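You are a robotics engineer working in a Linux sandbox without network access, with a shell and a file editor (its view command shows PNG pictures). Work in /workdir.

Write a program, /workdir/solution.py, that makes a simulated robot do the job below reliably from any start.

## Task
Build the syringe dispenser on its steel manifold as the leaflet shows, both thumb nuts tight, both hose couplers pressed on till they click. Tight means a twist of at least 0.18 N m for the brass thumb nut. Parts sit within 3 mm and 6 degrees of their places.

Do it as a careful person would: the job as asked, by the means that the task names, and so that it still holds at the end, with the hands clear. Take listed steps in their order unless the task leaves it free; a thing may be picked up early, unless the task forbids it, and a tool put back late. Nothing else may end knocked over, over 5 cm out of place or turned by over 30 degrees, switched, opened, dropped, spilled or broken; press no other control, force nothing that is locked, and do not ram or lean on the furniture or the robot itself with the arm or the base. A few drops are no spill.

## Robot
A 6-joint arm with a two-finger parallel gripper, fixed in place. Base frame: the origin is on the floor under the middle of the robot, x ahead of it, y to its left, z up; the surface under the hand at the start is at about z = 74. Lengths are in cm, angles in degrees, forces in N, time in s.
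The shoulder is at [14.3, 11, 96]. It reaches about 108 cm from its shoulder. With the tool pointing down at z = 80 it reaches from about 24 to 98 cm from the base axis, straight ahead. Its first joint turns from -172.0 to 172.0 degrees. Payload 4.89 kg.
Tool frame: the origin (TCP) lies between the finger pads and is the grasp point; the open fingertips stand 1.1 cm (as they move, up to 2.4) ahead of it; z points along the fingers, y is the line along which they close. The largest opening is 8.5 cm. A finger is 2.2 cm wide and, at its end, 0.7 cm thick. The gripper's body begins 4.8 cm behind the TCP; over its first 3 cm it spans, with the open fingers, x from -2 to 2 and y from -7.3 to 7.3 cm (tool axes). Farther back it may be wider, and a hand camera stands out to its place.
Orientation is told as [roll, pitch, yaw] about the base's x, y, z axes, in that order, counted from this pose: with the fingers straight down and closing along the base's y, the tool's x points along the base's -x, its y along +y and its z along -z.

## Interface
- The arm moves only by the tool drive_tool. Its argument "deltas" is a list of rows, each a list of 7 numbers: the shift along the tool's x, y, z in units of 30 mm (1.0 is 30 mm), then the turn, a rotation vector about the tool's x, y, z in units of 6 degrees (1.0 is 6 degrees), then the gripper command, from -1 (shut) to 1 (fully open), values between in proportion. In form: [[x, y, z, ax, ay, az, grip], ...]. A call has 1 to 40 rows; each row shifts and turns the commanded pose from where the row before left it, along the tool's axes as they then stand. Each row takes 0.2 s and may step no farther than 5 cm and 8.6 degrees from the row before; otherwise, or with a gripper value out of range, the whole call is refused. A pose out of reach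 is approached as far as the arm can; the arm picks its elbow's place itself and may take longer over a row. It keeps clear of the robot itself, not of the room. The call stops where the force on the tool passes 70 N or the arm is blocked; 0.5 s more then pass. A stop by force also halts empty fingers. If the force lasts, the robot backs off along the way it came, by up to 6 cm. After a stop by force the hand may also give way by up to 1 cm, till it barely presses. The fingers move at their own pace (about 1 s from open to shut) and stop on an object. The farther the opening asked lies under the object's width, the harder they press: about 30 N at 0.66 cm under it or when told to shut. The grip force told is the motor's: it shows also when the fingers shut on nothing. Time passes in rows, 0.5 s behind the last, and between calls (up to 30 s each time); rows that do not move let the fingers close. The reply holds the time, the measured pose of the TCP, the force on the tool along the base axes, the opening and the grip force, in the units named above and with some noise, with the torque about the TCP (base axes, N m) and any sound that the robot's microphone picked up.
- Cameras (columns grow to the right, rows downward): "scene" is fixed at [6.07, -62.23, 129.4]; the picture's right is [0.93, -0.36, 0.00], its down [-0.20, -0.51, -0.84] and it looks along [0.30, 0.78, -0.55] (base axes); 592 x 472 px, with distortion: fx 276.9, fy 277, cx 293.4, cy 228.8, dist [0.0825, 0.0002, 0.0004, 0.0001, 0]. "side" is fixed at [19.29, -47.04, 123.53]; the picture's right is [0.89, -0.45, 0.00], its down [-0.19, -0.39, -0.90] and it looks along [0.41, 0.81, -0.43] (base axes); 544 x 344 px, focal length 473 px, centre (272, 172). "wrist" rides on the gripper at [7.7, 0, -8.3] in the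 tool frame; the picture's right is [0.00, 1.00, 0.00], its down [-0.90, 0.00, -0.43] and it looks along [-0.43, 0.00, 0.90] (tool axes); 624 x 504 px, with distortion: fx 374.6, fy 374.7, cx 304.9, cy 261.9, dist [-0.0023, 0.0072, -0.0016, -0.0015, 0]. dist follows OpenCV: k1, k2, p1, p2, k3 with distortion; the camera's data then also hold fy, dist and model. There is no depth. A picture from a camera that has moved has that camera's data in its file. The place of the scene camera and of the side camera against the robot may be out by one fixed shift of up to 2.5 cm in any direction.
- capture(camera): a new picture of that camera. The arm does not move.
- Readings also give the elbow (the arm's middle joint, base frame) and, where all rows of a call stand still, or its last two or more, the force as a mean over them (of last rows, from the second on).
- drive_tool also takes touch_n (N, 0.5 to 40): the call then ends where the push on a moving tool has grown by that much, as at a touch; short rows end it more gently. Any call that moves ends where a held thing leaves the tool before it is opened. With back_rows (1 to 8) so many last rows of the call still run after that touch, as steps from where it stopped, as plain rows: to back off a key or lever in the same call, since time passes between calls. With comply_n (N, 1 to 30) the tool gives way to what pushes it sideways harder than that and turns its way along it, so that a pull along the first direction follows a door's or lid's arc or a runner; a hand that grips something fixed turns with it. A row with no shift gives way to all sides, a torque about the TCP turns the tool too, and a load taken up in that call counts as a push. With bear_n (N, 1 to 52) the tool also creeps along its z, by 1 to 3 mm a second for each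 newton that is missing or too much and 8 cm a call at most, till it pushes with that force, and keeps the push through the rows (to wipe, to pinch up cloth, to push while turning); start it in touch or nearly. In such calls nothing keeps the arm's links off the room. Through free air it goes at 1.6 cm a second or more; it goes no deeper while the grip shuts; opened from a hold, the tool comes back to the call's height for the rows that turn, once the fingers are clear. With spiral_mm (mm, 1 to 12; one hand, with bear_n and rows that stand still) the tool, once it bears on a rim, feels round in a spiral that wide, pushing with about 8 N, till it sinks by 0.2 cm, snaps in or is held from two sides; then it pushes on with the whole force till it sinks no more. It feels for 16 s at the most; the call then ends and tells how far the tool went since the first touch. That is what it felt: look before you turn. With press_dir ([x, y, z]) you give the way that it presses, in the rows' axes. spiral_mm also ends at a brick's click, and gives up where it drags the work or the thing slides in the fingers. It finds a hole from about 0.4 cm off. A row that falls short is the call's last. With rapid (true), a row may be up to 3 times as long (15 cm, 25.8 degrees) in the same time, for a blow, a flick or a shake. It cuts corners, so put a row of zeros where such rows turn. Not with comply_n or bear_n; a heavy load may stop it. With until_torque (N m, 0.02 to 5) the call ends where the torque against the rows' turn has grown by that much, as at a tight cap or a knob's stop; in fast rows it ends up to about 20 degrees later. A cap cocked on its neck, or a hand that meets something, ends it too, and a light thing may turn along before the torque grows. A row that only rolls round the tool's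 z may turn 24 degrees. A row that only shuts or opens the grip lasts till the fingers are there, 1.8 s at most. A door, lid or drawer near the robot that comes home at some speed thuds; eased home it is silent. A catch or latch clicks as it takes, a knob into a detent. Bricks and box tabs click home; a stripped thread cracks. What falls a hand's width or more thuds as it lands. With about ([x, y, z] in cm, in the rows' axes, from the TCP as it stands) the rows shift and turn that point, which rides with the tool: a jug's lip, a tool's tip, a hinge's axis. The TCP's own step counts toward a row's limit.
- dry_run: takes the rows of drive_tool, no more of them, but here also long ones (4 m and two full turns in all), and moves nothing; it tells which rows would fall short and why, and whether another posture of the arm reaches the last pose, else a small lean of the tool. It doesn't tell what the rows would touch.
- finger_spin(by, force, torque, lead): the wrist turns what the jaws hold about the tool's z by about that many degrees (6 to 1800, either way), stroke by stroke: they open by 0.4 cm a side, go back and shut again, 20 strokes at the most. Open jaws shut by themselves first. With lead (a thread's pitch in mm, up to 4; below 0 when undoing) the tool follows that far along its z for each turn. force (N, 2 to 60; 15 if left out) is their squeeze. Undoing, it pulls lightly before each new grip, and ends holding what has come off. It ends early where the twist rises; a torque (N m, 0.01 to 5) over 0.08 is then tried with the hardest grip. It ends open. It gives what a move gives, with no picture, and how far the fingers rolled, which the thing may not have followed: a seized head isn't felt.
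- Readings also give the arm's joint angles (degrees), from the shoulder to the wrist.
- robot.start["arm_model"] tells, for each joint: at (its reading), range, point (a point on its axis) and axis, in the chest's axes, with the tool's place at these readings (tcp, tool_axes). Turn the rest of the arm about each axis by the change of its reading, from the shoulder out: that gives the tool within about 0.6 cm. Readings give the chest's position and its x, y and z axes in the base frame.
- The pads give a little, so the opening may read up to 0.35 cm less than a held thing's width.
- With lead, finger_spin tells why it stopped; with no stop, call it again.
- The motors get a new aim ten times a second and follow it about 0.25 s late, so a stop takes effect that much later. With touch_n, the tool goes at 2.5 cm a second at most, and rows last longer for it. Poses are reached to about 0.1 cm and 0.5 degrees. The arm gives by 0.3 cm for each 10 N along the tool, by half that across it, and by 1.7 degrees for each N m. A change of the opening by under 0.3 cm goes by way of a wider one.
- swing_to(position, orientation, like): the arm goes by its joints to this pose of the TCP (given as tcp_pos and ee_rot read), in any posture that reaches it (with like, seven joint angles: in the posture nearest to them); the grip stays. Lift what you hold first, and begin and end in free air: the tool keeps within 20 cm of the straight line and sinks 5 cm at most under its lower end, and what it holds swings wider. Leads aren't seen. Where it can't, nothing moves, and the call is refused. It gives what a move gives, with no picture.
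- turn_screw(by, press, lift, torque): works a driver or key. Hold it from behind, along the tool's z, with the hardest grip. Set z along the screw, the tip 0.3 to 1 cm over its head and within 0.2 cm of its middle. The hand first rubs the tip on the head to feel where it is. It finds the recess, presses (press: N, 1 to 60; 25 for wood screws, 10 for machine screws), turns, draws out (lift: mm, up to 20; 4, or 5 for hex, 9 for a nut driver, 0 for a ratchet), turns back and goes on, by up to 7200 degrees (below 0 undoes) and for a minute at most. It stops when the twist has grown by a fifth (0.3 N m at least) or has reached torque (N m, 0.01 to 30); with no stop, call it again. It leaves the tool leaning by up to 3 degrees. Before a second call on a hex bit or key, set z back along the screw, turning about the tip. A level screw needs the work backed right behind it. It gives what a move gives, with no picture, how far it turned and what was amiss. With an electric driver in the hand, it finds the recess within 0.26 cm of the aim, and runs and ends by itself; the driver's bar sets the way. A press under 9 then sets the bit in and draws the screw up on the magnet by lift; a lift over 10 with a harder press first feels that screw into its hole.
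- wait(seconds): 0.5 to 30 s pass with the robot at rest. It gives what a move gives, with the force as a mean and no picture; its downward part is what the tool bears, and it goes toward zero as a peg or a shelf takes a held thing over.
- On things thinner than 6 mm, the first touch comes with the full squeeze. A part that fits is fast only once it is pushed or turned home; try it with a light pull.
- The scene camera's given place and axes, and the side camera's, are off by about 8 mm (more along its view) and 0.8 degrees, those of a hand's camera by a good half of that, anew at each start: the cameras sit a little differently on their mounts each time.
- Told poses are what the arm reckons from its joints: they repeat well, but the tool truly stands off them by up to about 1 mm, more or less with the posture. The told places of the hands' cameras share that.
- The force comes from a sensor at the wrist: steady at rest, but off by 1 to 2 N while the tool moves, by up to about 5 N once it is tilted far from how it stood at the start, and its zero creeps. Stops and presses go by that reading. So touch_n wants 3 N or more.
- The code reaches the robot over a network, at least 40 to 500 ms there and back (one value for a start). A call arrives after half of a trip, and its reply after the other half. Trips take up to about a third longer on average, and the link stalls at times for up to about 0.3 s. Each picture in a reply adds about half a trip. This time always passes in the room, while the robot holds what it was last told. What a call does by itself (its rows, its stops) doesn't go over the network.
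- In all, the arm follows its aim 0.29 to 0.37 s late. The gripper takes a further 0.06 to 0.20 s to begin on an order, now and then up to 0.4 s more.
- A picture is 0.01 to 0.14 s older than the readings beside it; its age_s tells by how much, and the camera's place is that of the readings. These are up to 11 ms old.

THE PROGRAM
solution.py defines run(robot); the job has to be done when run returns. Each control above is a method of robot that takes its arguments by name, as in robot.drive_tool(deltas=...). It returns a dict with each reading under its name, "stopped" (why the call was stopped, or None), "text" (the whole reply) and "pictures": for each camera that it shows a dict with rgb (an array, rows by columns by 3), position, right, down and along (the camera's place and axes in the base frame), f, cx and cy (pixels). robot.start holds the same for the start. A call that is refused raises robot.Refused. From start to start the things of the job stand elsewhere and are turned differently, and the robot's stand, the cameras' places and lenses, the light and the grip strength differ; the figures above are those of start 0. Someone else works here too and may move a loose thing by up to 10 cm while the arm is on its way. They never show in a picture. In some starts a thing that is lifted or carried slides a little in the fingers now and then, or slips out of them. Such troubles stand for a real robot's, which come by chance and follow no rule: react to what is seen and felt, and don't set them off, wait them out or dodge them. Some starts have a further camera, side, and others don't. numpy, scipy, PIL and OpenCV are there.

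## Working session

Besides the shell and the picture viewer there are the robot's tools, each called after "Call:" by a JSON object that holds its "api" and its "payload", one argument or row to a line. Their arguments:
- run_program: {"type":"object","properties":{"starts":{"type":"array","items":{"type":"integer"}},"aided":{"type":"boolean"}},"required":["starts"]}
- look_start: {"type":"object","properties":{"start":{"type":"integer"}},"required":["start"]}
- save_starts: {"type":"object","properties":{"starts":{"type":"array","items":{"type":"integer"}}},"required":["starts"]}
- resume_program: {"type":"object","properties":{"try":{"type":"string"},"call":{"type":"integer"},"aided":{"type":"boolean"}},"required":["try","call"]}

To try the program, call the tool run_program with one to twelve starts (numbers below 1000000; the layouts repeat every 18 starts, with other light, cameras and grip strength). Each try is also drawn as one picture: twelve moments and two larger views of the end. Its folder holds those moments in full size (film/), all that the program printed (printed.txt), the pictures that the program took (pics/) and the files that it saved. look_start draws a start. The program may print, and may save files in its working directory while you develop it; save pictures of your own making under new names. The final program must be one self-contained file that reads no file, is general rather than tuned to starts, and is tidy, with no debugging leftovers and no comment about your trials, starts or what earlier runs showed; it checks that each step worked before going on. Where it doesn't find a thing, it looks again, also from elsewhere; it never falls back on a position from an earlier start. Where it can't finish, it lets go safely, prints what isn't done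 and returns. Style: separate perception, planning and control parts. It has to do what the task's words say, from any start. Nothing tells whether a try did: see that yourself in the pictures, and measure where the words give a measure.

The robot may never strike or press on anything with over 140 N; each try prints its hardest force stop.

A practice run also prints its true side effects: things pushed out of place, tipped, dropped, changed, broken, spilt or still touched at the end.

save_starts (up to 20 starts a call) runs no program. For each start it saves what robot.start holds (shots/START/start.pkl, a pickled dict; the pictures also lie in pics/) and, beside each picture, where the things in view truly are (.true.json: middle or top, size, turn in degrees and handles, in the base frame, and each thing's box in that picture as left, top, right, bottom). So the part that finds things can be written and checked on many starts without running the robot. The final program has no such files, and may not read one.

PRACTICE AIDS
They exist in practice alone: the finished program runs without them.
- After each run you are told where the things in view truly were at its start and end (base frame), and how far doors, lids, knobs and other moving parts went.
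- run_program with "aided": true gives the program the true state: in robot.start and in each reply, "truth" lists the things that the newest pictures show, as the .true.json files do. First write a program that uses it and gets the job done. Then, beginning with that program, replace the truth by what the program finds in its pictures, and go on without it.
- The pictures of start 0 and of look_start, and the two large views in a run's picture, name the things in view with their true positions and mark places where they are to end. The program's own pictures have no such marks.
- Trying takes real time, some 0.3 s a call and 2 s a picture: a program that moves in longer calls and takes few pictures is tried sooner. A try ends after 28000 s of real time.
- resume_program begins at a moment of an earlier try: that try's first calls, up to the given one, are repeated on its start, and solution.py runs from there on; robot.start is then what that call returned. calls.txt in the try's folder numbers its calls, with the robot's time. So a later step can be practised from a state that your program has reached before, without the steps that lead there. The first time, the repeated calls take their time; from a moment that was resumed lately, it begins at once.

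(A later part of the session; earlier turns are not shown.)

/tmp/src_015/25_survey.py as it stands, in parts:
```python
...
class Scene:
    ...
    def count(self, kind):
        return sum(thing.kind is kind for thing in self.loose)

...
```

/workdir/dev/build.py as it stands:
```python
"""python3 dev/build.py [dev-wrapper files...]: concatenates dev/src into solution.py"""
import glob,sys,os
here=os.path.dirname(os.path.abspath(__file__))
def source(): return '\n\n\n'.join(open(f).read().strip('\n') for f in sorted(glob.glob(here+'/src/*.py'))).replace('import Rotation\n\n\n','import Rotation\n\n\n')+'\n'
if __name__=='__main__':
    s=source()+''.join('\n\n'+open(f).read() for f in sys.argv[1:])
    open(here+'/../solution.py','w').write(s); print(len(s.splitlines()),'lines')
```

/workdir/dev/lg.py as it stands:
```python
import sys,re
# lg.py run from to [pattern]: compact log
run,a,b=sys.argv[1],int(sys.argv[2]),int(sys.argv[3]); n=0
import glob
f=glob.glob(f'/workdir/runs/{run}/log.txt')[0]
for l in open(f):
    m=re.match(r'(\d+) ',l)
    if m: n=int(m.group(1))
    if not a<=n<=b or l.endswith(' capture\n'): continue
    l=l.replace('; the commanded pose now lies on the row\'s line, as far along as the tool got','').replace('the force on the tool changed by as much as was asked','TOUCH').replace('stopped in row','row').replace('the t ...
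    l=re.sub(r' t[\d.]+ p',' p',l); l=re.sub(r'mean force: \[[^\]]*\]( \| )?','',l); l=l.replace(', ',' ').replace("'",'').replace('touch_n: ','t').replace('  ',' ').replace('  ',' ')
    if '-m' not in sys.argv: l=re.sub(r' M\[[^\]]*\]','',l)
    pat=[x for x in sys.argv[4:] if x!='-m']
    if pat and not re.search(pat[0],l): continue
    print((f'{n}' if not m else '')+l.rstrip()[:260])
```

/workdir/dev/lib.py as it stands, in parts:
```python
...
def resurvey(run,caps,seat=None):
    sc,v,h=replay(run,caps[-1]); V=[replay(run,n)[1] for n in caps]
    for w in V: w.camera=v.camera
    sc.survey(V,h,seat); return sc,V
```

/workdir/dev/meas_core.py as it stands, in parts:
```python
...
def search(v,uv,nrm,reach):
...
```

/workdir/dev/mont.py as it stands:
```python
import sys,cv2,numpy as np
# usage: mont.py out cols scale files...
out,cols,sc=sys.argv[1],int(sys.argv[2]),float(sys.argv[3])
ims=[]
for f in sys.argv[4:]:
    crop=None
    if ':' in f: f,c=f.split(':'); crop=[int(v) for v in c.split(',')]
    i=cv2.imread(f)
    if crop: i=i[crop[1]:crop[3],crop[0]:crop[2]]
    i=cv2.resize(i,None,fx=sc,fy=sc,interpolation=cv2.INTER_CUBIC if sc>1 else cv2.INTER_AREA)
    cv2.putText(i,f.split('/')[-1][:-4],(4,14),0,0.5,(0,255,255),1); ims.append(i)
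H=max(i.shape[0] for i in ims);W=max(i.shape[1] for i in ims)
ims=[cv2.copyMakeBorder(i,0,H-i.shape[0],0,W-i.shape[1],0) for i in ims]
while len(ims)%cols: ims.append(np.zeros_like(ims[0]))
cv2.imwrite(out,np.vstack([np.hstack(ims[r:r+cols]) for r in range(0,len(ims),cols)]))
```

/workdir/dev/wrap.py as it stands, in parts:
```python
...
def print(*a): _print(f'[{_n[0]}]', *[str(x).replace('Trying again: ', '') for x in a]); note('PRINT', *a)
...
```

```bash
cd /workdir/dev; python3 lg.py 015_start2 406 418; echo; python3 lg.py 015_start8 338 349; echo; python3 lg.py 015_start4 110 120; echo; python3 lg.py 015_start5 200 212; echo; python3 lg.py 015_start14 682 693
```

```text
406 3r [-0.05 -0.02 -4.01] g3.3 p[72.34 29.35 90.76] e[-0.2 -0.7 -54.4] F[-0.3 0.3 0.2] g3.35/0.1
407 1r [0. 0. 0.] g5.5 p[72.35 29.35 90.74] e[-0.3 -0.7 -54.4] F[-0.2 0.5 0.0] g5.55/0.0
408 # confirm thumb nut 0.72 1.91 [0.01 0.01 0.08]
408 # PICK thumb nut [53.54 53.47 73.88] [0. 0. 1.]
409 10r [30.59 -0.24 5.4 ] g8.5 p[53.56 53.54 85.12] e[0.0 0.1 -50.2] F[-1.3 0.5 0.1] g8.53/0.1
410 # part at [53.67 53.42 74.58] strangers False
411 1r [-0.17 0.01 -0.01] g4.0 p[53.69 53.31 85.14] e[0.0 0.1 -49.6] F[-0.8 0.6 0.1] g4.08/0.1
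412 16r [0.09 0.06 7.62] g4.0 {t5} p[53.55 53.5 77.43] e[0.0 0.1 -50.1] F[-1.3 0.5 0.0] g4.08/0.0
413 2r [-0.14 0.04 0.71] g4.0 {t5} p[53.73 53.39 76.81] e[0.2 -0.3 -50.1] F[-1.3 0.8 0.9] g4.08/0.0
414 1r [0. 0. 0.] g0.0 p[53.72 53.4 76.82] e[0.2 -0.3 -50.1] F[-0.9 0.5 0.9] g2.52/43.8
415 # in hand was [ 0.06 -0. 2.94] -0.3
415 # slid 0.52 [-0.09 -0.01 0. ] swung 0.61 3.9
415 # in hand now [ 0.06 -0.01 2.94] -0.3 merit 0.52
416 3r [-0.01 0.01 -1.8 ] g0.0 p[53.72 53.38 78.57] e[0.2 -0.3 -50.1] F[-1.5 0.5 -0.4] g2.52/43.8
416 # MOUNT thumb nut (9.0 1.0 9.8)
416 # placing room 0.65
417 16r [-45.04 1.78 -12.55] g0.0 p[59.05 41.62 91.39] e[0.3 -0.1 -61.5] F[0.8 -2.4 0.9] g0.0/29.5 heard: thud thud | row 10: the held thing left the tool; the commanded pose is now the measured one
417 # PRINT Trying again: the thumb nut is not in the fingers.
418 1r [0. 0. 0.] g0.0 p[58.87 41.97 91.33] e[0.2 -0.1 -61.2] F[-0.8 0.6 -0.5] g0.0/29.2

338 1r [0. 0. 0.] g5.5 p[73.08 22.2 90.56] e[-0.3 -0.7 0.0] F[0.4 0.3 -1.0] g5.53/0.1
339 # confirm clamp plate 0.7 1.93 [-0.08 -0.11 0.08]
339 # TRUE seat clamp plate [-0.1 -0.13 0.07] tilt 0
339 # PICK thumb nut [76.75 32.68 73.93] [0. 0. 1.]
340 6r [-3.66 10.48 5.37] g8.5 p[76.74 32.73 85.23] e[0.3 0.2 -0.1] F[0.2 0.0 -0.5] g8.53/0.1
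341 # part at [76.83 32.68 74.63] strangers False
342 1r [-0.09 -0.05 0.05] g4.0 p[76.89 32.59 85.14] e[-0.1 -0.3 -0.1] F[0.3 0.1 -1.1] g4.05/0.0
343 16r [0.08 0.09 7.57] g4.0 {t5} p[76.8 32.78 77.66] e[0.2 0.0 -0.1] F[-0.2 0.0 -0.7] g4.05/0.1
344 2r [-0.03 -0.1 0.89] g4.0 {t5} p[76.84 32.72 76.74] e[0.2 0.1 -0.1] F[0.5 0.1 -0.2] g4.05/0.1
345 1r [0. 0. 0.] g0.0 p[76.86 32.72 76.78] e[0.0 0.3 0.3] F[0.1 0.3 -0.2] g2.55/34.0
346 # in hand was [ 0.01 -0. 2.85] 0.3
346 # slid 0.58 [-0.03 -0. -0. ] swung 0.55 1.9
346 # in hand now [ 0.01 -0. 2.85] 0.3 merit 0.58
347 3r [ 0.01 0. -1.8 ] g0.0 p[76.89 32.71 78.56] e[0.0 0.3 0.3] F[0.4 0.1 -0.8] g2.55/34.0
347 # MOUNT thumb nut (-9.0 1.0 9.8)
347 # placing room 0.57
348 9r [ 12.8 -10.22 -12.65] g0.0 p[73.1 29.58 91.46] e[0.0 0.1 0.2] F[-0.8 -0.5 2.2] g0.0/23.6 row 8: the held thing left the tool; the commanded pose is now the measured one
348 # PRINT Trying again: the thumb nut is not in the fingers.
349 1r [0. 0. 0.] g0.0 p[73.18 29.74 91.24] e[0.0 0.3 0.3] F[0.2 0.2 -0.5] g0.0/24.2

110 # confirm seal ring 0.83 1.61 [-0.04 -0.01 -0.01]
110 # TRUE seat seal ring [-0.05 -0.01 0.11] tilt 0
110 # PICK seal ring [80.43 18.56 73.89] [0. 0. 1.]
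111 7r [-9.81 -9.34 5.56] g8.5 p[80.46 18.56 85.24] e[0.2 0.0 70.3] F[-0.1 0.2 0.3] g8.47/0.2
112 # part at [80.44 18.55 74.39] strangers False
113 1r [0.01 0.01 0.02] g3.3 p[80.46 18.56 85.17] e[-0.4 0.0 69.7] F[-0.4 0.0 0.8] g3.31/0.0
114 16r [0.01 0.04 7.81] g3.3 {t5} p[80.45 18.58 77.38] e[0.1 -0.3 69.7] F[-0.1 0.3 0.5] g3.31/0.0
115 2r [ 0.03 -0. 0.82] g3.3 {t5} p[80.48 18.52 76.56] e[-0.1 0.4 70.1] F[-0.4 0.1 0.6] g3.31/0.0
116 1r [0. 0. 0.] g0.0 p[80.48 18.53 76.55] e[-0.1 0.4 70.1] F[-0.2 0.0 0.6] g1.88/32.0
117 # TRUE in hand [ 0.01 -0.03 2.05] err [ 0.03 -0.03 -0.11] tilt 1 tool 0
117 # in hand was [-0.03 0. 2.66] 0.4
117 # slid 0.64 [-0.1 -0.01 -0. ] swung 0.68 -2.1
117 # in hand now [-0.03 -0.01 2.66] 0.4 merit 0.64
118 3r [ 0.01 -0. -1.8 ] g0.0 p[80.47 18.52 78.3] e[-0.1 0.4 70.1] F[-0.3 -0.1 -0.2] g1.88/31.6
118 # MOUNT seal ring (-1.8 1.0 2.6)
118 # placing room 0.27
119 9r [ 13.32 5.23 -12.67] g0.0 p[72.92 11.77 91.09] e[0.0 0.0 56.5] F[-0.9 -1.2 1.4] g0.0/23.7 heard: thud | row 9: the held thing left the tool; the commanded pose is now the measured one
119 # TRUE new seal ring [76.9 14.3 74.9] tilt 90
119 # PRINT Trying again: the seal ring is not in the fingers.
120 1r [0. 0. 0.] g0.0 p[73.08 11.97 91.03] e[-0.1 -0.1 56.7] F[-0.3 0.1 0.6] g0.0/23.5

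200 8r [ 0.02 -0.02 -11.71] g2.6 p[56.89 7.93 90.82] e[0.0 0.0 -57.2] F[0.2 -0.1 0.5] g2.64/0.2
201 1r [0. 0. 0.] g5.5 p[56.9 7.94 90.84] e[-0.1 0.1 -57.2] F[0.2 0.1 0.1] g5.53/0.1
202 # confirm seal ring 0.81 1.53 [-0.02 0. -0.03]
202 # TRUE seat seal ring [0. 0.06 0.08] tilt 0
202 # PICK barrel [68.48 7.73 73.92] [0. 0. 1.]
203 6r [-6.3 9.73 5.56] g8.5 p[68.5 7.77 85.22] e[0.0 0.1 -59.9] F[0.8 -0.2 -0.1] g8.52/0.1
204 # part at [68.6 7.76 77.07] strangers False
205 1r [-0.06 0.08 -0.04] g3.2 p[68.54 7.73 85.25] e[0.0 0.0 -59.9] F[0.0 0.1 -0.7] g3.16/0.0
206 10r [-0.01 0.06 4.9 ] g3.2 {t5} p[68.63 7.72 80.38] e[0.0 0.0 -59.9] F[-0.1 0.4 0.0] g3.16/0.1
207 2r [ 0.05 -0.01 0.83] g3.2 {t5} p[68.57 7.81 79.51] e[0.0 0.0 -60.4] F[0.2 -0.1 0.9] g3.16/0.0
208 1r [0. 0. 0.] g0.0 p[68.66 7.77 79.52] e[0.0 0.0 -60.4] F[0.2 -0.3 0.6] g1.72/35.5
209 # TRUE in hand [0.01 0.05 2.32] err [-0.01 0.05 -0.13] tilt 0 tool 0
209 # in hand was [ 0.02 -0. 5.6 ] 0.0
209 # slid 0.59 [-0.01 0. -0. ] swung 0.59 -0.3
209 # in hand now [0.02 0. 5.6 ] 0.0 merit 0.59
210 3r [ 0. 0. -1.8] g0.0 p[68.61 7.78 81.33] e[0.0 0.0 -60.4] F[0.2 -0.3 -0.3] g1.72/35.9
210 # MOUNT barrel (-5.4 1.0 3.6)
210 # placing room 1.04
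211 9r [ 14.71 -3.47 -12.69] g0.0 p[65.58 11.0 94.05] e[0.2 -0.1 -59.4] F[-0.5 0.6 1.8] g0.0/29.4 row 8: the held thing left the tool; the commanded pose is now the measured one
211 # PRINT Trying again: the barrel is not in the fingers.
212 1r [0. 0. 0.] g0.0 p[65.88 10.68 94.0] e[0.2 -0.1 -59.6] F[0.1 -0.2 0.0] g0.0/28.6

682 3r [-0.01 0.01 -4.32] g2.3 p[63.37 9.0 90.86] e[0.2 -0.1 -87.0] F[0.2 -0.4 -1.0] g2.28/0.2
683 1r [0. 0. 0.] g5.5 p[63.37 9.0 90.84] e[0.1 -0.1 -87.0] F[0.3 -0.5 -0.8] g5.47/0.1
684 # confirm plunger 0.8 1.7 [-0.02 -0.01 0. ]
684 # TRUE seat plunger [ 0.01 -0. -0. ] tilt 0
684 # PICK plunger [ 64.33 -18.68 74.46] [0. 0. 1.]
685 10r [-27.7 0.13 4.89] g8.5 p[64.41 -18.73 85.87] e[-0.2 0.1 -89.8] F[0.1 -0.5 0.5] g8.53/0.1
686 # part at [ 64.34 -18.75 77.8 ] strangers False
687 1r [-0.02 -0.07 -0.11] g3.0 p[64.36 -18.7 86.03] e[0.2 -0.1 -90.3] F[-0.2 -0.4 -0.1] g2.96/0.1
688 9r [-0.05 -0.03 4.14] g3.0 {t5} p[64.34 -18.82 81.9] e[0.1 0.0 -89.8] F[-0.3 -0.5 0.2] g2.96/0.0
689 2r [ 0.07 -0. 0.81] g3.0 {t5} p[64.39 -18.71 81.08] e[0.1 0.0 -89.8] F[0.1 -0.7 -0.1] g2.96/0.0
690 1r [0. 0. 0.] g0.0 p[64.39 -18.71 81.1] e[0.1 0.0 -89.8] F[-0.1 -0.9 0.0] g1.56/21.0
691 # TRUE in hand [ 0.01 -0.1 3.2 ] err [ 0.05 -0.1 -0.1 ] tilt 1 tool 0
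691 # in hand was [-0.04 0. 6.64] 0.0
691 # slid 0.55 [-0.08 0.02 -0. ] swung 0.33 -30.1
691 # in hand now [-0.04 0.02 6.64] 0.0 merit 0.55
692 6r [ 0. 0.01 -3.2 ] g0.0 p[64.39 -18.67 84.26] e[0.1 0.0 -89.8] F[0.3 -0.9 -0.8] g0.61/20.1
692 # TRUE in hand [-0.13 -0.1 5.16] err [-0.09 -0.12 1.86] tilt 1 tool 0
692 # PRINT Trying again: the plunger is not in the fingers.
693 5r [ 0. 0.01 -6.63] g0.0 p[64.34 -18.73 90.88] e[-0.2 0.2 -89.8] F[-0.1 -0.4 -1.0] g0.61/19.8
```

```bash
cd /workdir/dev; python3 lg.py 015_start4 138 352 '#' | grep -v "in hand was\|slid" | cut -c1-190 | head -70
```

```text
140 # survey {plate: 1 bar: 1 sleeve: 2 barrel: 4 nut: 2 coupler: 0 ring: 3 plunger: 4} [leaflet manifold peg board rest plunger rack] []
140 # PICK seal ring [77.07 14.48 73.89] [0. 0. 1.]
147 # TRUE in hand [0.28 0.04 1.64] err [ 0.27 0.04 -0.51] tilt 88 tool 0
147 # in hand now [-0.16 -0.04 2.65] -0.1 merit 0.27
148 # PRINT Trying again: the fingers did not close on the seal ring.
169 # survey {plate: 1 bar: 1 sleeve: 2 barrel: 4 nut: 2 coupler: 0 ring: 3 plunger: 4} [leaflet manifold peg board rest plunger rack] []
169 # PICK seal ring [77.06 14.49 73.89] [0. 0. 1.]
176 # TRUE in hand [ 0.2 -0.01 1.7 ] err [ 0.24 -0.01 -0.51] tilt 91 tool 0
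176 # in hand now [-0.21 -0.03 2.71] 0.4 merit 0.2
177 # PRINT Trying again: the fingers did not close on the seal ring.
198 # survey {plate: 1 bar: 1 sleeve: 2 barrel: 4 nut: 2 coupler: 0 ring: 3 plunger: 4} [leaflet manifold peg board rest plunger rack] [(seal ring array([76.83 14.4 74.84]))]
198 # PICK seal ring [49.62 36.21 73.89] [0. 0. 1.]
205 # TRUE in hand [ 0.03 -0. 1.99] err [ 0.06 -0. -0.11] tilt 0 tool 0
205 # in hand now [-0.04 -0. 2.6 ] 0.4 merit 0.8
206 # MOUNT seal ring (-1.8 1.0 2.6)
206 # placing room 0.21
208 # TRUE in hand [0.09 0.05 1.94] err [ 0.12 0.06 -0.16] tilt 0 tool 0
208 # in hand now [-0.04 0. 2.6 ] 0.4 merit 0.64
208 # manifold 0.78 [69.33 7.06 73.89] -69.79
210 # TRUE in hand [0.05 0.02 1.86] err [ 0.08 0.02 -0.24] tilt 0 tool 1
210 # in hand now [-0.04 -0. 2.6 ] 0.4 merit 0.68
210 # manifold 0.69 [69.35 7.06 73.89] -69.66
220 # confirm seal ring 0.8 1.58 [-0.07 0.04 -0.04]
220 # TRUE seat seal ring [-0.06 0.1 0.11] tilt 0
220 # PICK seal ring [59.83 55.09 73.89] [0. 0. 1.]
222 # part at [59.91 55.05 74.39] strangers False
227 # TRUE in hand [ 0.14 -0.06 1.94] err [ 0.08 -0.06 -0.21] tilt 2 tool 0
227 # in hand now [0.06 0. 2.65] -0.3 merit 0.61
228 # MOUNT seal ring (1.8 1.0 2.6)
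228 # placing room 0.26
230 # TRUE in hand [0.1 0.05 1.99] err [ 0.03 0.05 -0.16] tilt 2 tool 0
230 # in hand now [ 0.06 -0.01 2.65] -0.3 merit 0.57
230 # manifold 0.79 [69.31 7.1 73.89] -69.75
232 # TRUE in hand [0.08 0.03 2. ] err [ 0.02 0.04 -0.15] tilt 2 tool 0
232 # in hand now [ 0.06 -0.01 2.65] -0.3 merit 0.55
232 # manifold 0.72 [69.32 7.11 73.89] -69.57
242 # confirm seal ring 0.71 1.61 [-0.02 -0.02 -0.07]
242 # TRUE seat seal ring [-0.09 0.02 0.11] tilt 0
242 # PICK seal ring [77.18 14.76 74.85] [-0.7 -0.72 -0.02]
248 # part at [76.85 14.41 74.98] strangers False
253 # TRUE in hand [-0.04 0.04 1.6 ] err [-0.02 0.04 -0.02] tilt 90 tool 0
253 # in hand now [-0.51 -0. 1.61] 91.5 merit 0.46
254 # PUT DOWN
256 # TRUE in hand [-0.03 0.08 1.54] err [-0.02 0.08 -0.08] tilt 89 tool 1
256 # in hand now [-0.51 -0.02 1.61] 91.5 merit 0.51
260 # PICK seal ring [79.07 14.78 74.94] [-0.42 -0.91 0. ]
266 # part at [78.79 14.35 74.96] strangers False
271 # TRUE in hand [ 0.08 -0. 1.62] err [ 0.04 -0. 0.06] tilt 90 tool 1
271 # in hand now [-0.46 -0.03 1.56] 89.8 merit 0.47
272 # PUT DOWN
274 # TRUE in hand [ 0.08 -0.02 1.63] err [0.04 0. 0.08] tilt 89 tool 0
274 # in hand now [-0.46 -0.04 1.56] 89.8 merit 0.54
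278 # PICK seal ring [78.91 14.8 74.94] [-0.42 -0.91 -0. ]
284 # part at [78.66 14.31 74.9 ] strangers False
289 # TRUE in hand [0.04 0.03 1.65] err [0.04 0.03 0. ] tilt 90 tool 1
289 # in hand now [-0.5 -0.01 1.65] 90.0 merit 0.48
290 # PUT DOWN
292 # TRUE in hand [0.04 0.07 1.6 ] err [ 0.04 0.08 -0.05] tilt 89 tool 0
292 # in hand now [-0.5 -0.02 1.65] 90.0 merit 0.49
296 # PICK seal ring [78.83 14.75 74.94] [-0.42 -0.91 -0. ]
302 # part at [78.58 14.26 74.94] strangers False
307 # TRUE in hand [0.01 0.08 1.68] err [-0. 0.08 0.04] tilt 90 tool 1
307 # in hand now [-0.49 -0. 1.64] 89.8 merit 0.4
308 # PUT DOWN
310 # TRUE in hand [0.04 0.01 1.72] err [0.03 0.02 0.08] tilt 89 tool 0
310 # in hand now [-0.49 -0.02 1.64] 89.8 merit 0.46
314 # PICK seal ring [78.82 14.69 74.94] [-0.42 -0.91 0. ]
320 # part at [78.56 14.22 74.99] strangers False
325 # TRUE in hand [ 0.04 -0.01 1.71] err [ 0. -0.01 0.09] tilt 90 tool 1
325 # in hand now [-0.46 -0.01 1.62] 90.2 merit 0.49
```

```bash
cd /workdir/dev; python3 lg.py 015_start8 368 402 | cut -c1-200; ls ../runs/015_start8/v3[6-9]* ../runs/015_start8/v40*
```

```text
368 6r [ 0.01 -25.11 -0.04] g8.5 p[73.21 -6.56 107.96] e[0.1 0.2 -0.1] F[0.0 0.5 0.0] g8.53/0.1
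369 # survey {plate: 0 bar: 1 sleeve: 0 barrel: 0 nut: 2 coupler: 0 ring: 0 plunger: 4} [leaflet manifold peg board rest plunger rack] []
369 # PICK thumb nut [56.96 18.93 73.93] [0. 0. 1.]
370 11r [16.24 25.45 22.84] g8.5 p[56.89 18.79 85.04] e[0.0 0.2 -0.1] F[0.2 0.4 0.0] g8.53/0.0
372 1r [-0.17 0.18 -0.14] g4.0 p[57.08 18.97 85.22] e[-0.3 -0.1 0.3] F[0.0 0.4 -0.3] g4.05/0.0
373 16r [0.03 0.02 7.65] g4.0 {t5} p[57.11 18.98 77.54] e[0.2 0.0 -0.1] F[-0.4 0.4 0.1] g4.05/0.0
374 2r [ 0.05 -0.01 0.77] g4.0 {t5} p[57.03 18.95 76.73] e[0.2 0.0 -0.1] F[-0.3 0.5 -0.3] g4.05/0.0
375 1r [0. 0. 0.] g0.0 p[57.1 19.0 76.75] e[0.2 0.0 -0.1] F[0.1 1.2 -0.2] g2.55/34.3
376 # in hand was [ 0.04 -0. 2.82] 0.0
376 # slid 0.54 [-0.06 -0.01 -0. ] swung 0.63 5.0
376 # in hand now [ 0.04 -0.01 2.82] 0.0 merit 0.54
377 3r [ 0. 0.01 -1.8 ] g0.0 p[57.06 18.99 78.54] e[0.2 0.0 -0.1] F[0.7 0.7 -0.4] g2.55/33.8
377 # MOUNT thumb nut (-9.0 1.0 9.8)
377 # placing room 0.54
378 7r [ -7.14 3.29 -12.7 ] g0.0 p[64.2 22.29 91.21] e[-0.2 0.1 1.0] F[0.2 0.0 -1.2] g2.52/33.3
379 # in hand was [ 0.04 -0.01 2.82] 0.0
379 # slid 0.49 [ 0. 0. -0.06] swung 0.54 -2.7
379 # in hand now [ 0.04 -0.01 2.82] 0.0 merit 0.49
379 # manifold 0.82 [73.22 21.38 73.93] 0.85
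380 5r [-0.05 -0.02 2.06] g0.0 {t5} p[64.21 22.3 89.21] e[-0.2 0.1 1.0] F[0.2 0.7 -0.1] g2.52/34.0
381 2r [-0.03 -0.04 0.56] g0.0 {t5} p[64.27 22.22 88.63] e[0.2 -0.3 1.0] F[0.5 0.3 -0.8] g2.52/33.7
382 1r [0.03 0.04 0.33] g0.0 {t5} p[64.24 22.31 88.31] e[-0.2 0.1 1.0] F[0.5 0.5 -0.6] g2.52/34.2
383 7r [-0. 0. 0.91] g0.0 {t4.0} p[64.23 22.29 87.42] e[-0.2 0.1 1.0] F[0.2 1.1 -0.4] g2.52/34.4
384 12r [-0. 0. 1.17] g0.0 {t4.0} p[64.24 22.29 87.17] e[-0.2 0.1 1.0] F[-0.4 0.6 -0.8] g2.48/33.4 row 4: TOUCH
385 1r [0. 0. 0.] g3.3 p[64.24 22.29 87.18] e[-0.2 0.1 1.0] F[-0.2 0.4 -0.6] g3.33/0.0
386 1r [-0. 0. 0.11] g3.3 {t4} p[64.26 22.31 87.07] e[-0.2 0.1 1.0] F[-0.1 0.5 -0.2] g3.33/0.0
387 finger_spin {by: 1800 force: 20 torque: 0.25 lead: 0.8} p[64.09 22.18 86.7] e[-0.3 0.9 -138.6] F[0.0 0.2 -0.1] g3.8/0.0 fingers rolled: 1040.0 | strokes: 7
388 finger_spin {by: 1800 force: 20 torque: 0.25 lead: 0.8} p[64.09 22.2 86.6] e[-0.4 0.9 -138.1] F[-0.3 1.4 0.2] g3.8/0.2 fingers rolled: 900.0 | strokes: 6
389 1r [ 0. -0. -0.25] g3.8 p[64.07 22.2 86.84] e[-0.4 0.9 -138.1] F[0.1 0.7 0.4] g3.8/0.0
390 finger_spin {by: 1800 force: 20 torque: 0.25 lead: 0.8} p[64.24 22.32 86.79] e[0.1 -0.5 31.9] F[-0.2 0.5 -0.3] g3.8/0.0 fingers rolled: 227.0 | strokes: 4 | stopped: the twist at the wrist rose to
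391 1r [0. 0. 0.] g3.3 p[64.24 22.32 86.79] e[0.1 -0.5 31.9] F[-0.2 0.5 -0.7] g3.27/0.1
392 3r [-0.03 0.01 -3.98] g3.3 p[64.22 22.31 90.79] e[0.1 -0.5 31.9] F[0.6 1.1 -0.3] g3.27/0.1
393 1r [0. 0. 0.] g5.5 p[64.22 22.31 90.78] e[0.1 -0.5 31.9] F[0.4 0.9 -0.1] g5.47/0.1
394 # confirm thumb nut 0.78 1.94 [-0.03 0.05 0.08]
394 # PICK thumb nut [88.24 43.21 73.93] [0. 0. 1.]
395 11r [-29.71 7.89 7.82] g8.5 p[88.18 43.13 85.31] e[0.1 -10.1 19.8] F[0.2 0.5 -0.2] g8.53/0.0
396 # part at [88.1 43.22 74.63] strangers False
397 1r [ 0.15 0.11 -0.02] g4.0 p[87.97 43.2 85.3] e[-0.1 -9.7 19.8] F[-0.1 0.8 0.6] g4.08/0.1
398 16r [ 1.28 -0.02 7.53] g4.0 {t5} p[88.04 43.21 77.63] e[0.0 -10.0 20.2] F[0.4 0.8 -0.1] g4.05/0.0
399 2r [ 0.18 -0.01 0.74] g4.0 {t5} p[88.05 43.22 76.94] e[0.0 -10.0 20.2] F[1.1 0.3 1.0] g4.05/0.1
400 1r [0. 0. 0.] g0.0 p[88.04 43.2 76.92] e[0.2 -10.4 20.2] F[1.2 0.6 1.1] g1.52/33.3
401 1r [0. 0. 0.] g4.0 p[88.03 43.2 76.92] e[0.2 -10.4 20.2] F[1.0 1.1 1.1] g4.08/0.0
401 # PRINT Trying again: the fingers did not close on the thumb nut.
402 10r [ -2.51 0.05 -13.65] g4.0 p[88.02 43.2 90.76] e[0.2 -10.4 20.2] F[1.0 1.1 -1.1] g4.08/0.1
../runs/015_start8/v371.jpg
../runs/015_start8/v376.jpg
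../runs/015_start8/v379.jpg
../runs/015_start8/v394.jpg
../runs/015_start8/v396.jpg
../runs/015_start8/v404.jpg
../runs/015_start8/v406.jpg
```

```bash
cd /workdir/dev; R=../runs/015_start8; python3 lg.py 015_start8 420 430 | cut -c1-170; python3 mont.py /tmp/a.png 3 1 $R/v371.jpg:400,250,850,700 $R/v376.jpg:400,300,850,750 $R/v379.jpg:400,300,850,750 $R/v394.jpg:400,300,850,750 $R/v396.jpg:400,250,850,700 $R/v424.jpg:400,250,850,700
```

```text
421 6r [ -0.05 -25.02 -0.01] g8.5 p[73.28 -6.67 107.98] e[-0.1 -0.1 -0.1] F[0.1 0.3 0.0] g8.53/0.1
422 # survey {plate: 0 bar: 1 sleeve: 0 barrel: 0 nut: 1 coupler: 0 ring: 0 plunger: 4} [leaflet manifold peg board rest plunger rack] []
422 # PICK thumb nut [88.2 42.95 73.93] [0. 0. 1.]
423 16r [-12.46 49.65 23.69] g8.5 p[87.86 43.09 85.34] e[0.0 -10.0 0.1] F[-0.3 0.6 0.2] g8.53/0.1
425 1r [-0.44 -0.25 0.12] g4.0 p[88.35 42.86 85.24] e[0.0 -10.0 0.1] F[-0.8 1.0 -0.2] g4.05/0.1
426 16r [ 1.35 -0.02 7.45] g4.0 {t5} p[88.39 42.79 77.61] e[0.0 -10.0 0.1] F[-0.2 0.8 -0.1] g4.05/0.1
427 2r [0.2 0.05 0.72] g4.0 {t5} p[88.32 42.89 76.88] e[0.0 -10.0 0.1] F[0.0 1.3 -0.2] g4.05/0.0
428 1r [0. 0. 0.] g0.0 p[88.33 42.9 76.93] e[0.0 -10.0 0.1] F[0.4 1.4 -0.2] g1.52/33.5
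429 1r [0. 0. 0.] g4.0 p[88.32 42.89 76.88] e[0.0 -10.0 0.1] F[0.7 1.0 0.3] g4.08/0.1
429 # PRINT Trying again: the fingers did not close on the thumb nut.
430 10r [ -2.41 0. -13.69] g4.0 p[88.3 42.91 90.78] e[0.0 -10.0 0.1] F[0.0 1.0 -0.7] g4.08/0.0
```

View /tmp/a.png

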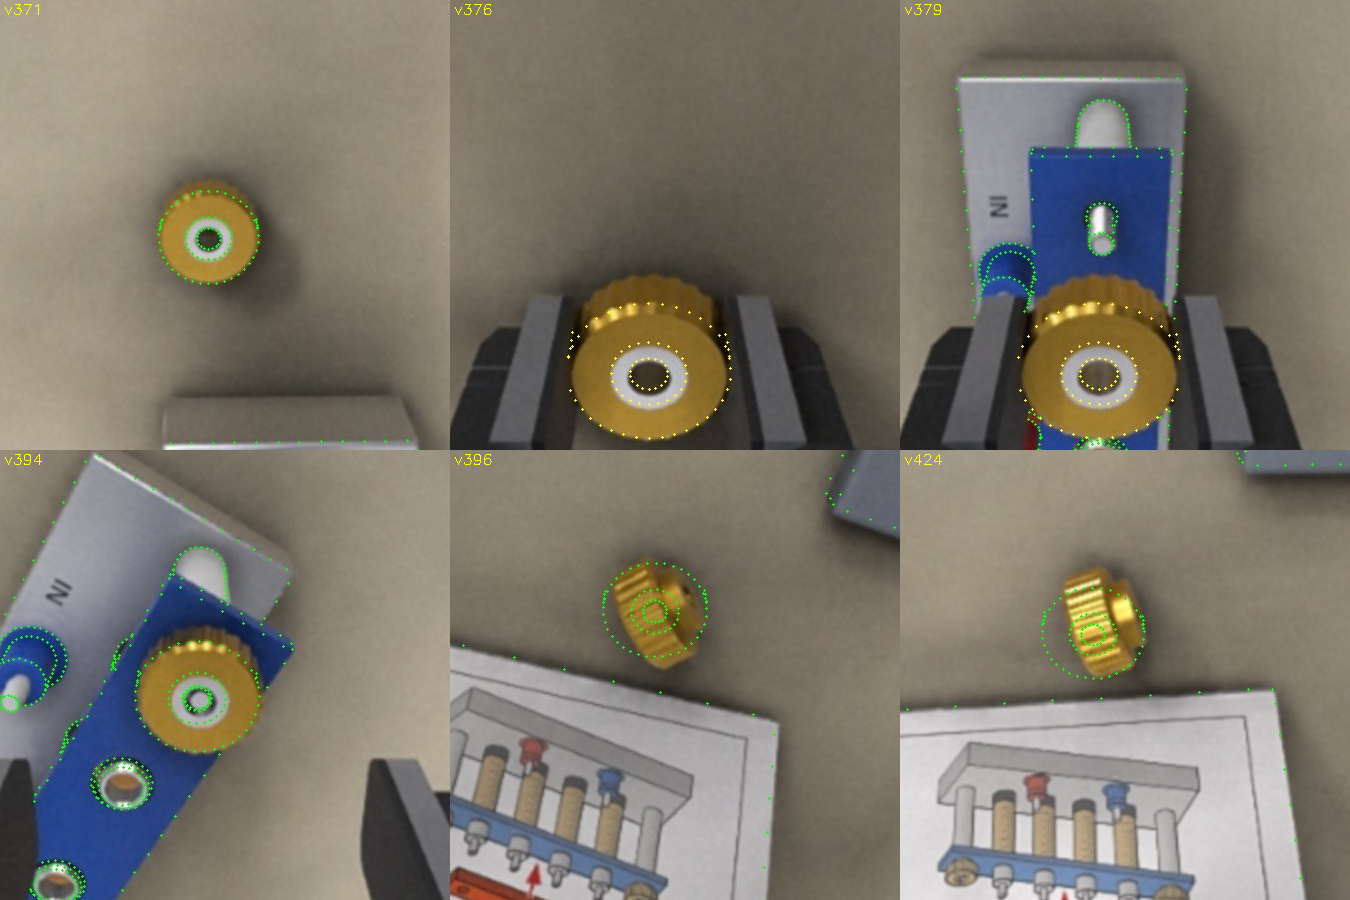

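```bash
cd /workdir/dev; for s in 0 1 2 4 5 8 9 12 13 14 16; do echo "== $s"; python3 lg.py 015_start$s 34 9999 'TRUE new|PRINT|PUT DOWN|unseen' | cut -c1-110 | awk '!/PUT DOWN/{print} /PUT DOWN/{printf "%s PD; ", $1}' | head -14; done
```

```text
== 0
164 PD; 242 PD; 282 PD; 530 # PRINT The dispenser is built.
== 1
94 # TRUE new seal ring [68.5 -33.2 74.5] tilt 0
97 # PRINT Trying again: the fingers did not close on the seal ring.
512 # PRINT The dispenser is built.
== 2
95 # TRUE new seal ring [65.3 23.0 74.5] tilt 0
98 # PRINT Trying again: the fingers did not close on the seal ring.
257 PD; 296 PD; 417 # PRINT Trying again: the thumb nut is not in the fingers.
438 # unseen thumb nut 0.34 0.6
438 # PRINT Trying again: no thumb nut was found.
459 # unseen thumb nut 0.33 0.61
459 # PRINT Trying again: no thumb nut was found.
480 # unseen thumb nut 0.32 0.62
480 # PRINT Trying again: no thumb nut was found.
501 # unseen thumb nut 0.31 0.58
501 # PRINT Trying again: no thumb nut was found.
522 # unseen thumb nut 0.3 0.56
522 # PRINT Trying again: no thumb nut was found.
543 # unseen thumb nut 0.31 0.59
== 4
119 # TRUE new seal ring [76.9 14.3 74.9] tilt 90
119 # PRINT Trying again: the seal ring is not in the fingers.
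148 # PRINT Trying again: the fingers did not close on the seal ring.
177 # PRINT Trying again: the fingers did not close on the seal ring.
254 PD; 272 PD; 290 PD; 308 PD; 326 PD; 344 PD; 350 # PRINT Trying again: no seal ring could be got at.
373 # unseen seal ring 0.31 1.44
379 # unseen seal ring 0.38 1.42
379 # PRINT Trying again: the seal ring is not where it was.
406 # unseen seal ring 0.32 1.24
406 # PRINT Trying again: the seal ring is not where it was.
429 # unseen seal ring 0.33 1.23
440 # PRINT Trying again: the fingers did not close on the seal ring.
463 # unseen seal ring 0.39 1.05
469 # unseen seal ring 0.38 1.42
== 5
90 # TRUE new seal ring [45.6 11.4 74.5] tilt 0
93 # PRINT Trying again: the fingers did not close on the seal ring.
167 # TRUE new amber barrel [43.8 28.9 74.9] tilt 90
211 # PRINT Trying again: the barrel is not in the fingers.
307 PD; 326 PD; 573 # PRINT The dispenser is built.
== 8
143 PD; 348 # PRINT Trying again: the thumb nut is not in the fingers.
401 # PRINT Trying again: the fingers did not close on the thumb nut.
429 # PRINT Trying again: the fingers did not close on the thumb nut.
457 # PRINT Trying again: the fingers did not close on the thumb nut.
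485 # PRINT Trying again: the fingers did not close on the thumb nut.
513 # PRINT Trying again: the fingers did not close on the thumb nut.
541 # PRINT Trying again: the fingers did not close on the thumb nut.
569 # PRINT Trying again: the fingers did not close on the thumb nut.
569 # PRINT Stopped: the thumb nut could not be put on. Not done: thumb nuts plungers drive bar.
== 9
121 PD; 179 PD; 258 PD; 293 # TRUE new amber barrel [83.2 55.0 74.9] tilt 90
296 # PRINT Trying again: the fingers did not close on the barrel.
329 PD; 348 PD; 600 # PRINT The dispenser is built.
== 12
143 PD; 498 # PRINT The dispenser is built.
== 13
117 # TRUE new seal ring [43.2 37.1 74.5] tilt 0
120 # PRINT Trying again: the fingers did not close on the seal ring.
516 # PRINT The dispenser is built.
== 14
232 PD; 250 PD; 268 PD; 286 PD; 304 PD; 322 PD; 328 # PRINT Trying again: no barrel could be got at.
361 PD; 379 PD; 418 PD; 437 PD; 445 # unseen barrel 0.25 1.42
451 # unseen barrel 0.17 0.93
451 # PRINT Trying again: the barrel is not where it was.
482 PD; 692 # PRINT Trying again: the plunger is not in the fingers.
758 # PRINT The dispenser is built.
== 16
112 # PRINT Trying again: something new may stand near the seal ring.
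272 PD; 521 # PRINT The dispenser is built.
```

```bash
cd /workdir/dev; free -m; ls ../runs/015_start7 ../runs/015_start7/pics | tr '\n' ' '; ls -la --time-style=full-iso ../runs/015_start7/s03* ../runs/015_start7/log.txt ../runs/015_start7/film.png ../runs/015_start{0,1,8}/s03[1-9].pkl ../runs/015_start{0,1,8}/fit03*; cat > /tmp/t.py <<'E'
import sys; sys.path.insert(0,'/workdir/dev')
from lib import *
import lib,resource
run='015_start7'
caps=list(range(11,34,2))
files=sorted(glob.glob(f'/workdir/runs/{run}/pics/*_wrist.png')); print(len(files))
lib._pics=lambda run: dict(zip(range(3,34,2),files[-16:]))
t=time.time(); sc,V=resurvey(run,caps); print(time.time()-t,{k.name:sc.count(k) for k in sc.LOOSE}, resource.getrusage(0).ru_maxrss/1e3)
E
timeout 200 python3 /tmp/t.py
```

```text
               total        used        free      shared  buff/cache   available
Mem:            3984         359        3603          13         250        3625
Swap:              0           0           0
../runs/015_start7: calls.txt film film.png log.txt pics printed.txt s003.pkl s005.pkl s007.pkl s009.pkl s011.pkl s013.pkl s015.pkl s017.pkl s019.pkl s021.pkl s023.pkl s025.pkl s027.pkl s029.pkl s031.pkl s033.pkl solution.py  ../runs/015_start7/pics: 000_scene.json 000_scene.png 000_side.json 000_side.png 000_wrist.json 000_wrist.png 003_wrist.json 003_wrist.png 006_wrist.json 006_wrist.png 008_wrist.json 008_wrist.png 011_wrist.json 011_wrist.png 013_wrist.json 013_wrist.png 016_wrist.json 016_wrist.png 018_wrist.json 018_wrist.png 021_wrist.json 021_wrist.png 023_wrist.json 023_wrist.png 026_wrist.json 026_wrist.png 028_wrist.json 028_wrist.png 031_wrist.json 031_wrist.png 033_wrist.json 033_wrist.png 035_wrist.json 035_wrist.png 038_wrist.json 038_wrist.png 040_wrist.json 040_wrist.png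 -rw-r--r-- 1 agent agent    8285 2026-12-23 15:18:08.347725890 +0000 ../runs/015_start0/fit033.pkl
-rw-r--r-- 1 agent agent    4140 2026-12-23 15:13:49.049974476 +0000 ../runs/015_start0/s031.pkl
-rw-r--r-- 1 agent agent    4145 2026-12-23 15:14:08.914803194 +0000 ../runs/015_start0/s033.pkl
-rw-r--r-- 1 agent agent    8273 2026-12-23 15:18:12.148517098 +0000 ../runs/015_start0/s035.pkl
-rw-r--r-- 1 agent agent    8272 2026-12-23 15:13:28.689015562 +0000 ../runs/015_start1/fit033.pkl
-rw-r--r-- 1 agent agent    4149 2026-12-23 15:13:05.355692103 +0000 ../runs/015_start1/s031.pkl
-rw-r--r-- 1 agent agent    4164 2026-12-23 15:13:09.252475840 +0000 ../runs/015_start1/s033.pkl
-rw-r--r-- 1 agent agent    8258 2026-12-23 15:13:37.574577428 +0000 ../runs/015_start1/s035.pkl
-rw-r--r-- 1 agent agent 1134008 1970-01-01 00:00:00.000000000 +0000 ../runs/015_start7/film.png
-rw-r--r-- 1 agent agent    2439 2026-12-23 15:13:48.453205049 +0000 ../runs/015_start7/log.txt
-rw-r--r-- 1 agent agent    4112 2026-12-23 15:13:44.285291958 +0000 ../runs/015_start7/s031.pkl
-rw-r--r-- 1 agent agent    4124 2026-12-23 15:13:48.456763111 +0000 ../runs/015_start7/s033.pkl
-rw-r--r-- 1 agent agent    8240 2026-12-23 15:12:53.542147813 +0000 ../runs/015_start8/fit033.pkl
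-rw-r--r-- 1 agent agent    4094 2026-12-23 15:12:31.958320246 +0000 ../runs/015_start8/s031.pkl
-rw-r--r-- 1 agent agent    4108 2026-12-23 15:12:36.556740145 +0000 ../runs/015_start8/s033.pkl
-rw-r--r-- 1 agent agent    8230 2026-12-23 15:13:04.169172455 +0000 ../runs/015_start8/s035.pkl
17
8.810285806655884 {'clamp plate': 1, 'drive bar': 1, 'spacer sleeve': 2, 'barrel': 4, 'thumb nut': 2, 'blue coupler': 1, 'red coupler': 1, 'seal ring': 4, 'plunger': 4} 360.052
```

```bash
cd /workdir/dev; dmesg 2>/dev/null | tail -3; python3 lg.py 015_start14 215 500 'PICK|PUT|MOUNT|in hand now|TRUE in|survey|PRINT' | cut -c1-230 | awk '!(/TRUE in hand/ && ++n%2==0)' | head -64
```

```text
219 # PICK barrel [65.28 30.93 74.86] [ 0.95 -0.31 -0.01]
231 # TRUE in hand [ 0.24 -0.03 1.69] err [-0.05 -0.03 -0.01] tilt 90 tool 1
231 # in hand now [-2.86 -0. 1.7 ] 90.0 merit 0.57
232 # PUT DOWN
234 # in hand now [-2.86 0.01 1.7 ] 90.0 merit 0.58
238 # PICK barrel [72.7 26.19 74.95] [-0.84 0.55 -0. ]
249 # TRUE in hand [ 0.32 -0. 1.69] err [ 0.02 -0. 0.03] tilt 90 tool 1
249 # in hand now [-2.85 0. 1.67] 89.9 merit 0.64
250 # PUT DOWN
252 # in hand now [-2.85 0. 1.67] 89.9 merit 0.55
256 # PICK barrel [72.75 25.91 74.95] [-0.83 0.55 0. ]
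267 # TRUE in hand [ 0.39 -0.06 1.68] err [ 0.05 -0.06 0.03] tilt 90 tool 2
267 # in hand now [-2.82 -0.01 1.66] 89.8 merit 0.56
268 # PUT DOWN
270 # in hand now [-2.82 0.01 1.66] 89.8 merit 0.51
274 # PICK barrel [72.98 25.75 74.95] [-0.83 0.55 -0. ]
285 # TRUE in hand [ 0.43 -0.07 1.65] err [ 0.05 -0.07 -0.01] tilt 90 tool 1
285 # in hand now [-2.77 0. 1.66] 89.9 merit 0.68
286 # PUT DOWN
288 # in hand now [-2.77 0.01 1.66] 89.9 merit 0.44
292 # PICK barrel [73.3 27.62 74.95] [-0.84 0.54 0. ]
303 # TRUE in hand [ 0.38 -0.03 1.65] err [ 0.02 -0.03 0.02] tilt 90 tool 1
303 # in hand now [-2.79 -0.01 1.62] 90.2 merit 0.72
304 # PUT DOWN
306 # in hand now [-2.79 0. 1.62] 90.2 merit 0.55
310 # PICK barrel [73.55 29.52 74.95] [-0.85 0.52 -0. ]
321 # TRUE in hand [0.48 0. 1.61] err [0.1 0. 0.02] tilt 90 tool 1
321 # in hand now [-2.77 -0.01 1.59] 90.0 merit 0.63
322 # PUT DOWN
324 # in hand now [-2.77 -0.01 1.59] 90.0 merit 0.53
328 # PRINT Trying again: no barrel could be got at.
349 # survey {plate: 1 bar: 1 sleeve: 2 barrel: 2 nut: 2 coupler: 0 ring: 0 plunger: 4} [leaflet manifold peg board rest plunger rack] [(barrel array([69.22 26.99 74.84])) (barrel array([71.39 46.2 74.85]))]
349 # PICK barrel [71.83 25.23 74.91] [-0.83 0.56 -0.02]
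360 # TRUE in hand [ 0.4 -0.07 1.75] err [ 0.07 -0.07 0.02] tilt 90 tool 0
360 # in hand now [-2.82 -0.01 1.66] 91.2 merit 0.62
361 # PUT DOWN
363 # in hand now [-2.82 0. 1.66] 91.2 merit 0.58
367 # PICK barrel [54.22 23.21 74.95] [-0.87 0.49 -0. ]
378 # TRUE in hand [0.06 0.02 2.42] err [-0.03 0.02 -0.05] tilt 90 tool 48
378 # in hand now [2.24 0.01 4.77] -43.0 merit 0.93
379 # PUT DOWN
381 # in hand now [2.24 0.02 4.77] -43.0 merit 0.85
385 # PICK barrel [47.87 25.65 73.96] [0. 0. 1.]
392 # TRUE in hand [-0.04 0.05 2.4 ] err [-0.04 0.05 -0.09] tilt 0 tool 1
392 # in hand now [ 0.03 -0.01 5.64] -0.4 merit 0.74
393 # MOUNT barrel (1.8 1.0 3.6)
395 # in hand now [0.03 0. 5.64] -0.4 merit 0.75
397 # TRUE in hand [-0.01 0.06 2.42] err [-0.02 0.07 -0.07] tilt 1 tool 0
397 # in hand now [0.03 0.01 5.64] -0.4 merit 0.75
406 # PICK barrel [68.86 44.32 74.89] [ 0.8 0.6 -0.01]
417 # in hand now [ 2.79 -0.01 1.63] -90.8 merit 0.88
418 # PUT DOWN
420 # TRUE in hand [-0.41 -0.06 1.72] err [-0.05 -0.05 0.05] tilt 89 tool 1
420 # in hand now [2.79 0.01 1.63] -90.8 merit 0.88
424 # PICK barrel [62.75 57.01 74.95] [ 0.1 -1. -0. ]
436 # in hand now [2.3 0. 4.77] -43.0 merit 0.86
437 # PUT DOWN
438 # TRUE in hand [-1.27 -0.06 3.49] err [-1.41 -0.06 1.02] tilt 48 tool 43
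439 # in hand now [2.49 0.03 4.98] -43.0 merit 0.55
443 # PICK barrel [63.21 54. 73.96] [-0. -0. 1.]
451 # PRINT Trying again: the barrel is not where it was.
472 # survey {plate: 1 bar: 1 sleeve: 2 barrel: 1 nut: 2 coupler: 0 ring: 0 plunger: 4} [leaflet manifold peg board rest plunger rack] [(barrel array([63.62 52.76 74.91]))]
472 # PICK barrel [65.12 49.99 74.97] [-0.48 0.88 -0.02]
481 # TRUE in hand [0.14 0.01 2.53] err [-0.06 0.01 0.12] tilt 90 tool 45
```

```bash
cd /workdir/dev; cat > slides.py <<'E'
import sys,re,glob,numpy as np
for run in sorted(glob.glob(f'/workdir/runs/{sys.argv[1]}_*')):
    first=None;n=0;kind=''
    for l in open(run+'/log.txt'):
        if l[:1].isdigit(): n=int(l.split()[0])
        if '# PICK' in l: first=None; kind=' '.join(l.split()[2:4])
        m=re.search(r'TRUE in hand \[(.*?)\] err \[(.*?)\] tilt (\d+) tool (\d+)',l)
        if m:
            p,e=(np.array(m.group(i).split(),float) for i in (1,2))
            if first is None: first=p; last=p
            if np.linalg.norm(p-last)>.22: print(run[-7:],n,kind,'moved',(p-first).round(2),'err',e,'tilt',m.group(3),'tool',m.group(4)); last=p
E
python3 slides.py 015; python3 lg.py 015_start14 693 722 | grep -v "g8.5" | cut -c1-170 | head
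```

```text
_start0 180 seal ring moved [-0.07  0.23 -0.1 ] err [ 0.14  0.21 -0.2 ] tilt 0 tool 0
start14 438 barrel [62.75 moved [-1.34  0.03  1.03] err [-1.41 -0.06  1.02] tilt 48 tool 43
start14 692 plunger [ moved [-0.14  0.    1.96] err [-0.09 -0.12  1.86] tilt 1 tool 0
start14 722 plunger [ moved [ 0.05 -0.04  0.22] err [0.11 0.01 0.12] tilt 0 tool 0
_start9 348 barrel [68.13 moved [-0.17 -0.02  0.18] err [-0.15 -0.04  0.15] tilt 84 tool 48
693 5r [ 0. 0.01 -6.63] g0.0 p[64.34 -18.73 90.88] e[-0.2 0.2 -89.8] F[-0.1 -0.4 -1.0] g0.61/19.8
713 # survey {plate: 0 bar: 1 sleeve: 0 barrel: 0 nut: 0 coupler: 0 ring: 0 plunger: 1} [leaflet manifold peg board rest plunger rack] []
713 # PICK plunger [ 64.34 -18.69 74.46] [0. 0. 1.]
716 1r [0.04 0.16 0.02] g3.0 p[64.32 -18.71 85.98] e[-0.1 0.0 -0.1] F[0.1 -0.4 -0.2] g2.99/0.1
717 9r [-0.04 0.02 4.09] g3.0 {t5} p[64.34 -18.66 81.95] e[-0.1 0.0 -0.1] F[0.2 -0.2 0.4] g2.99/0.0
718 2r [-0.02 -0.03 0.86] g3.0 {t5} p[64.31 -18.67 81.04] e[-0.1 0.0 0.4] F[0.3 -0.6 0.2] g2.99/0.1
719 1r [0. 0. 0.] g0.0 p[64.31 -18.66 81.05] e[-0.1 -0.1 0.4] F[0.0 -0.1 0.2] g1.6/20.3
720 # TRUE in hand [0.02 0.07 3.15] err [ 0.05 0.07 -0.1 ] tilt 1 tool 0
720 # in hand was [-0.03 -0. 6.59] -0.1
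720 # slid 0.5 [-0.02 0.02 0. ] swung 0.54 -30.7
```

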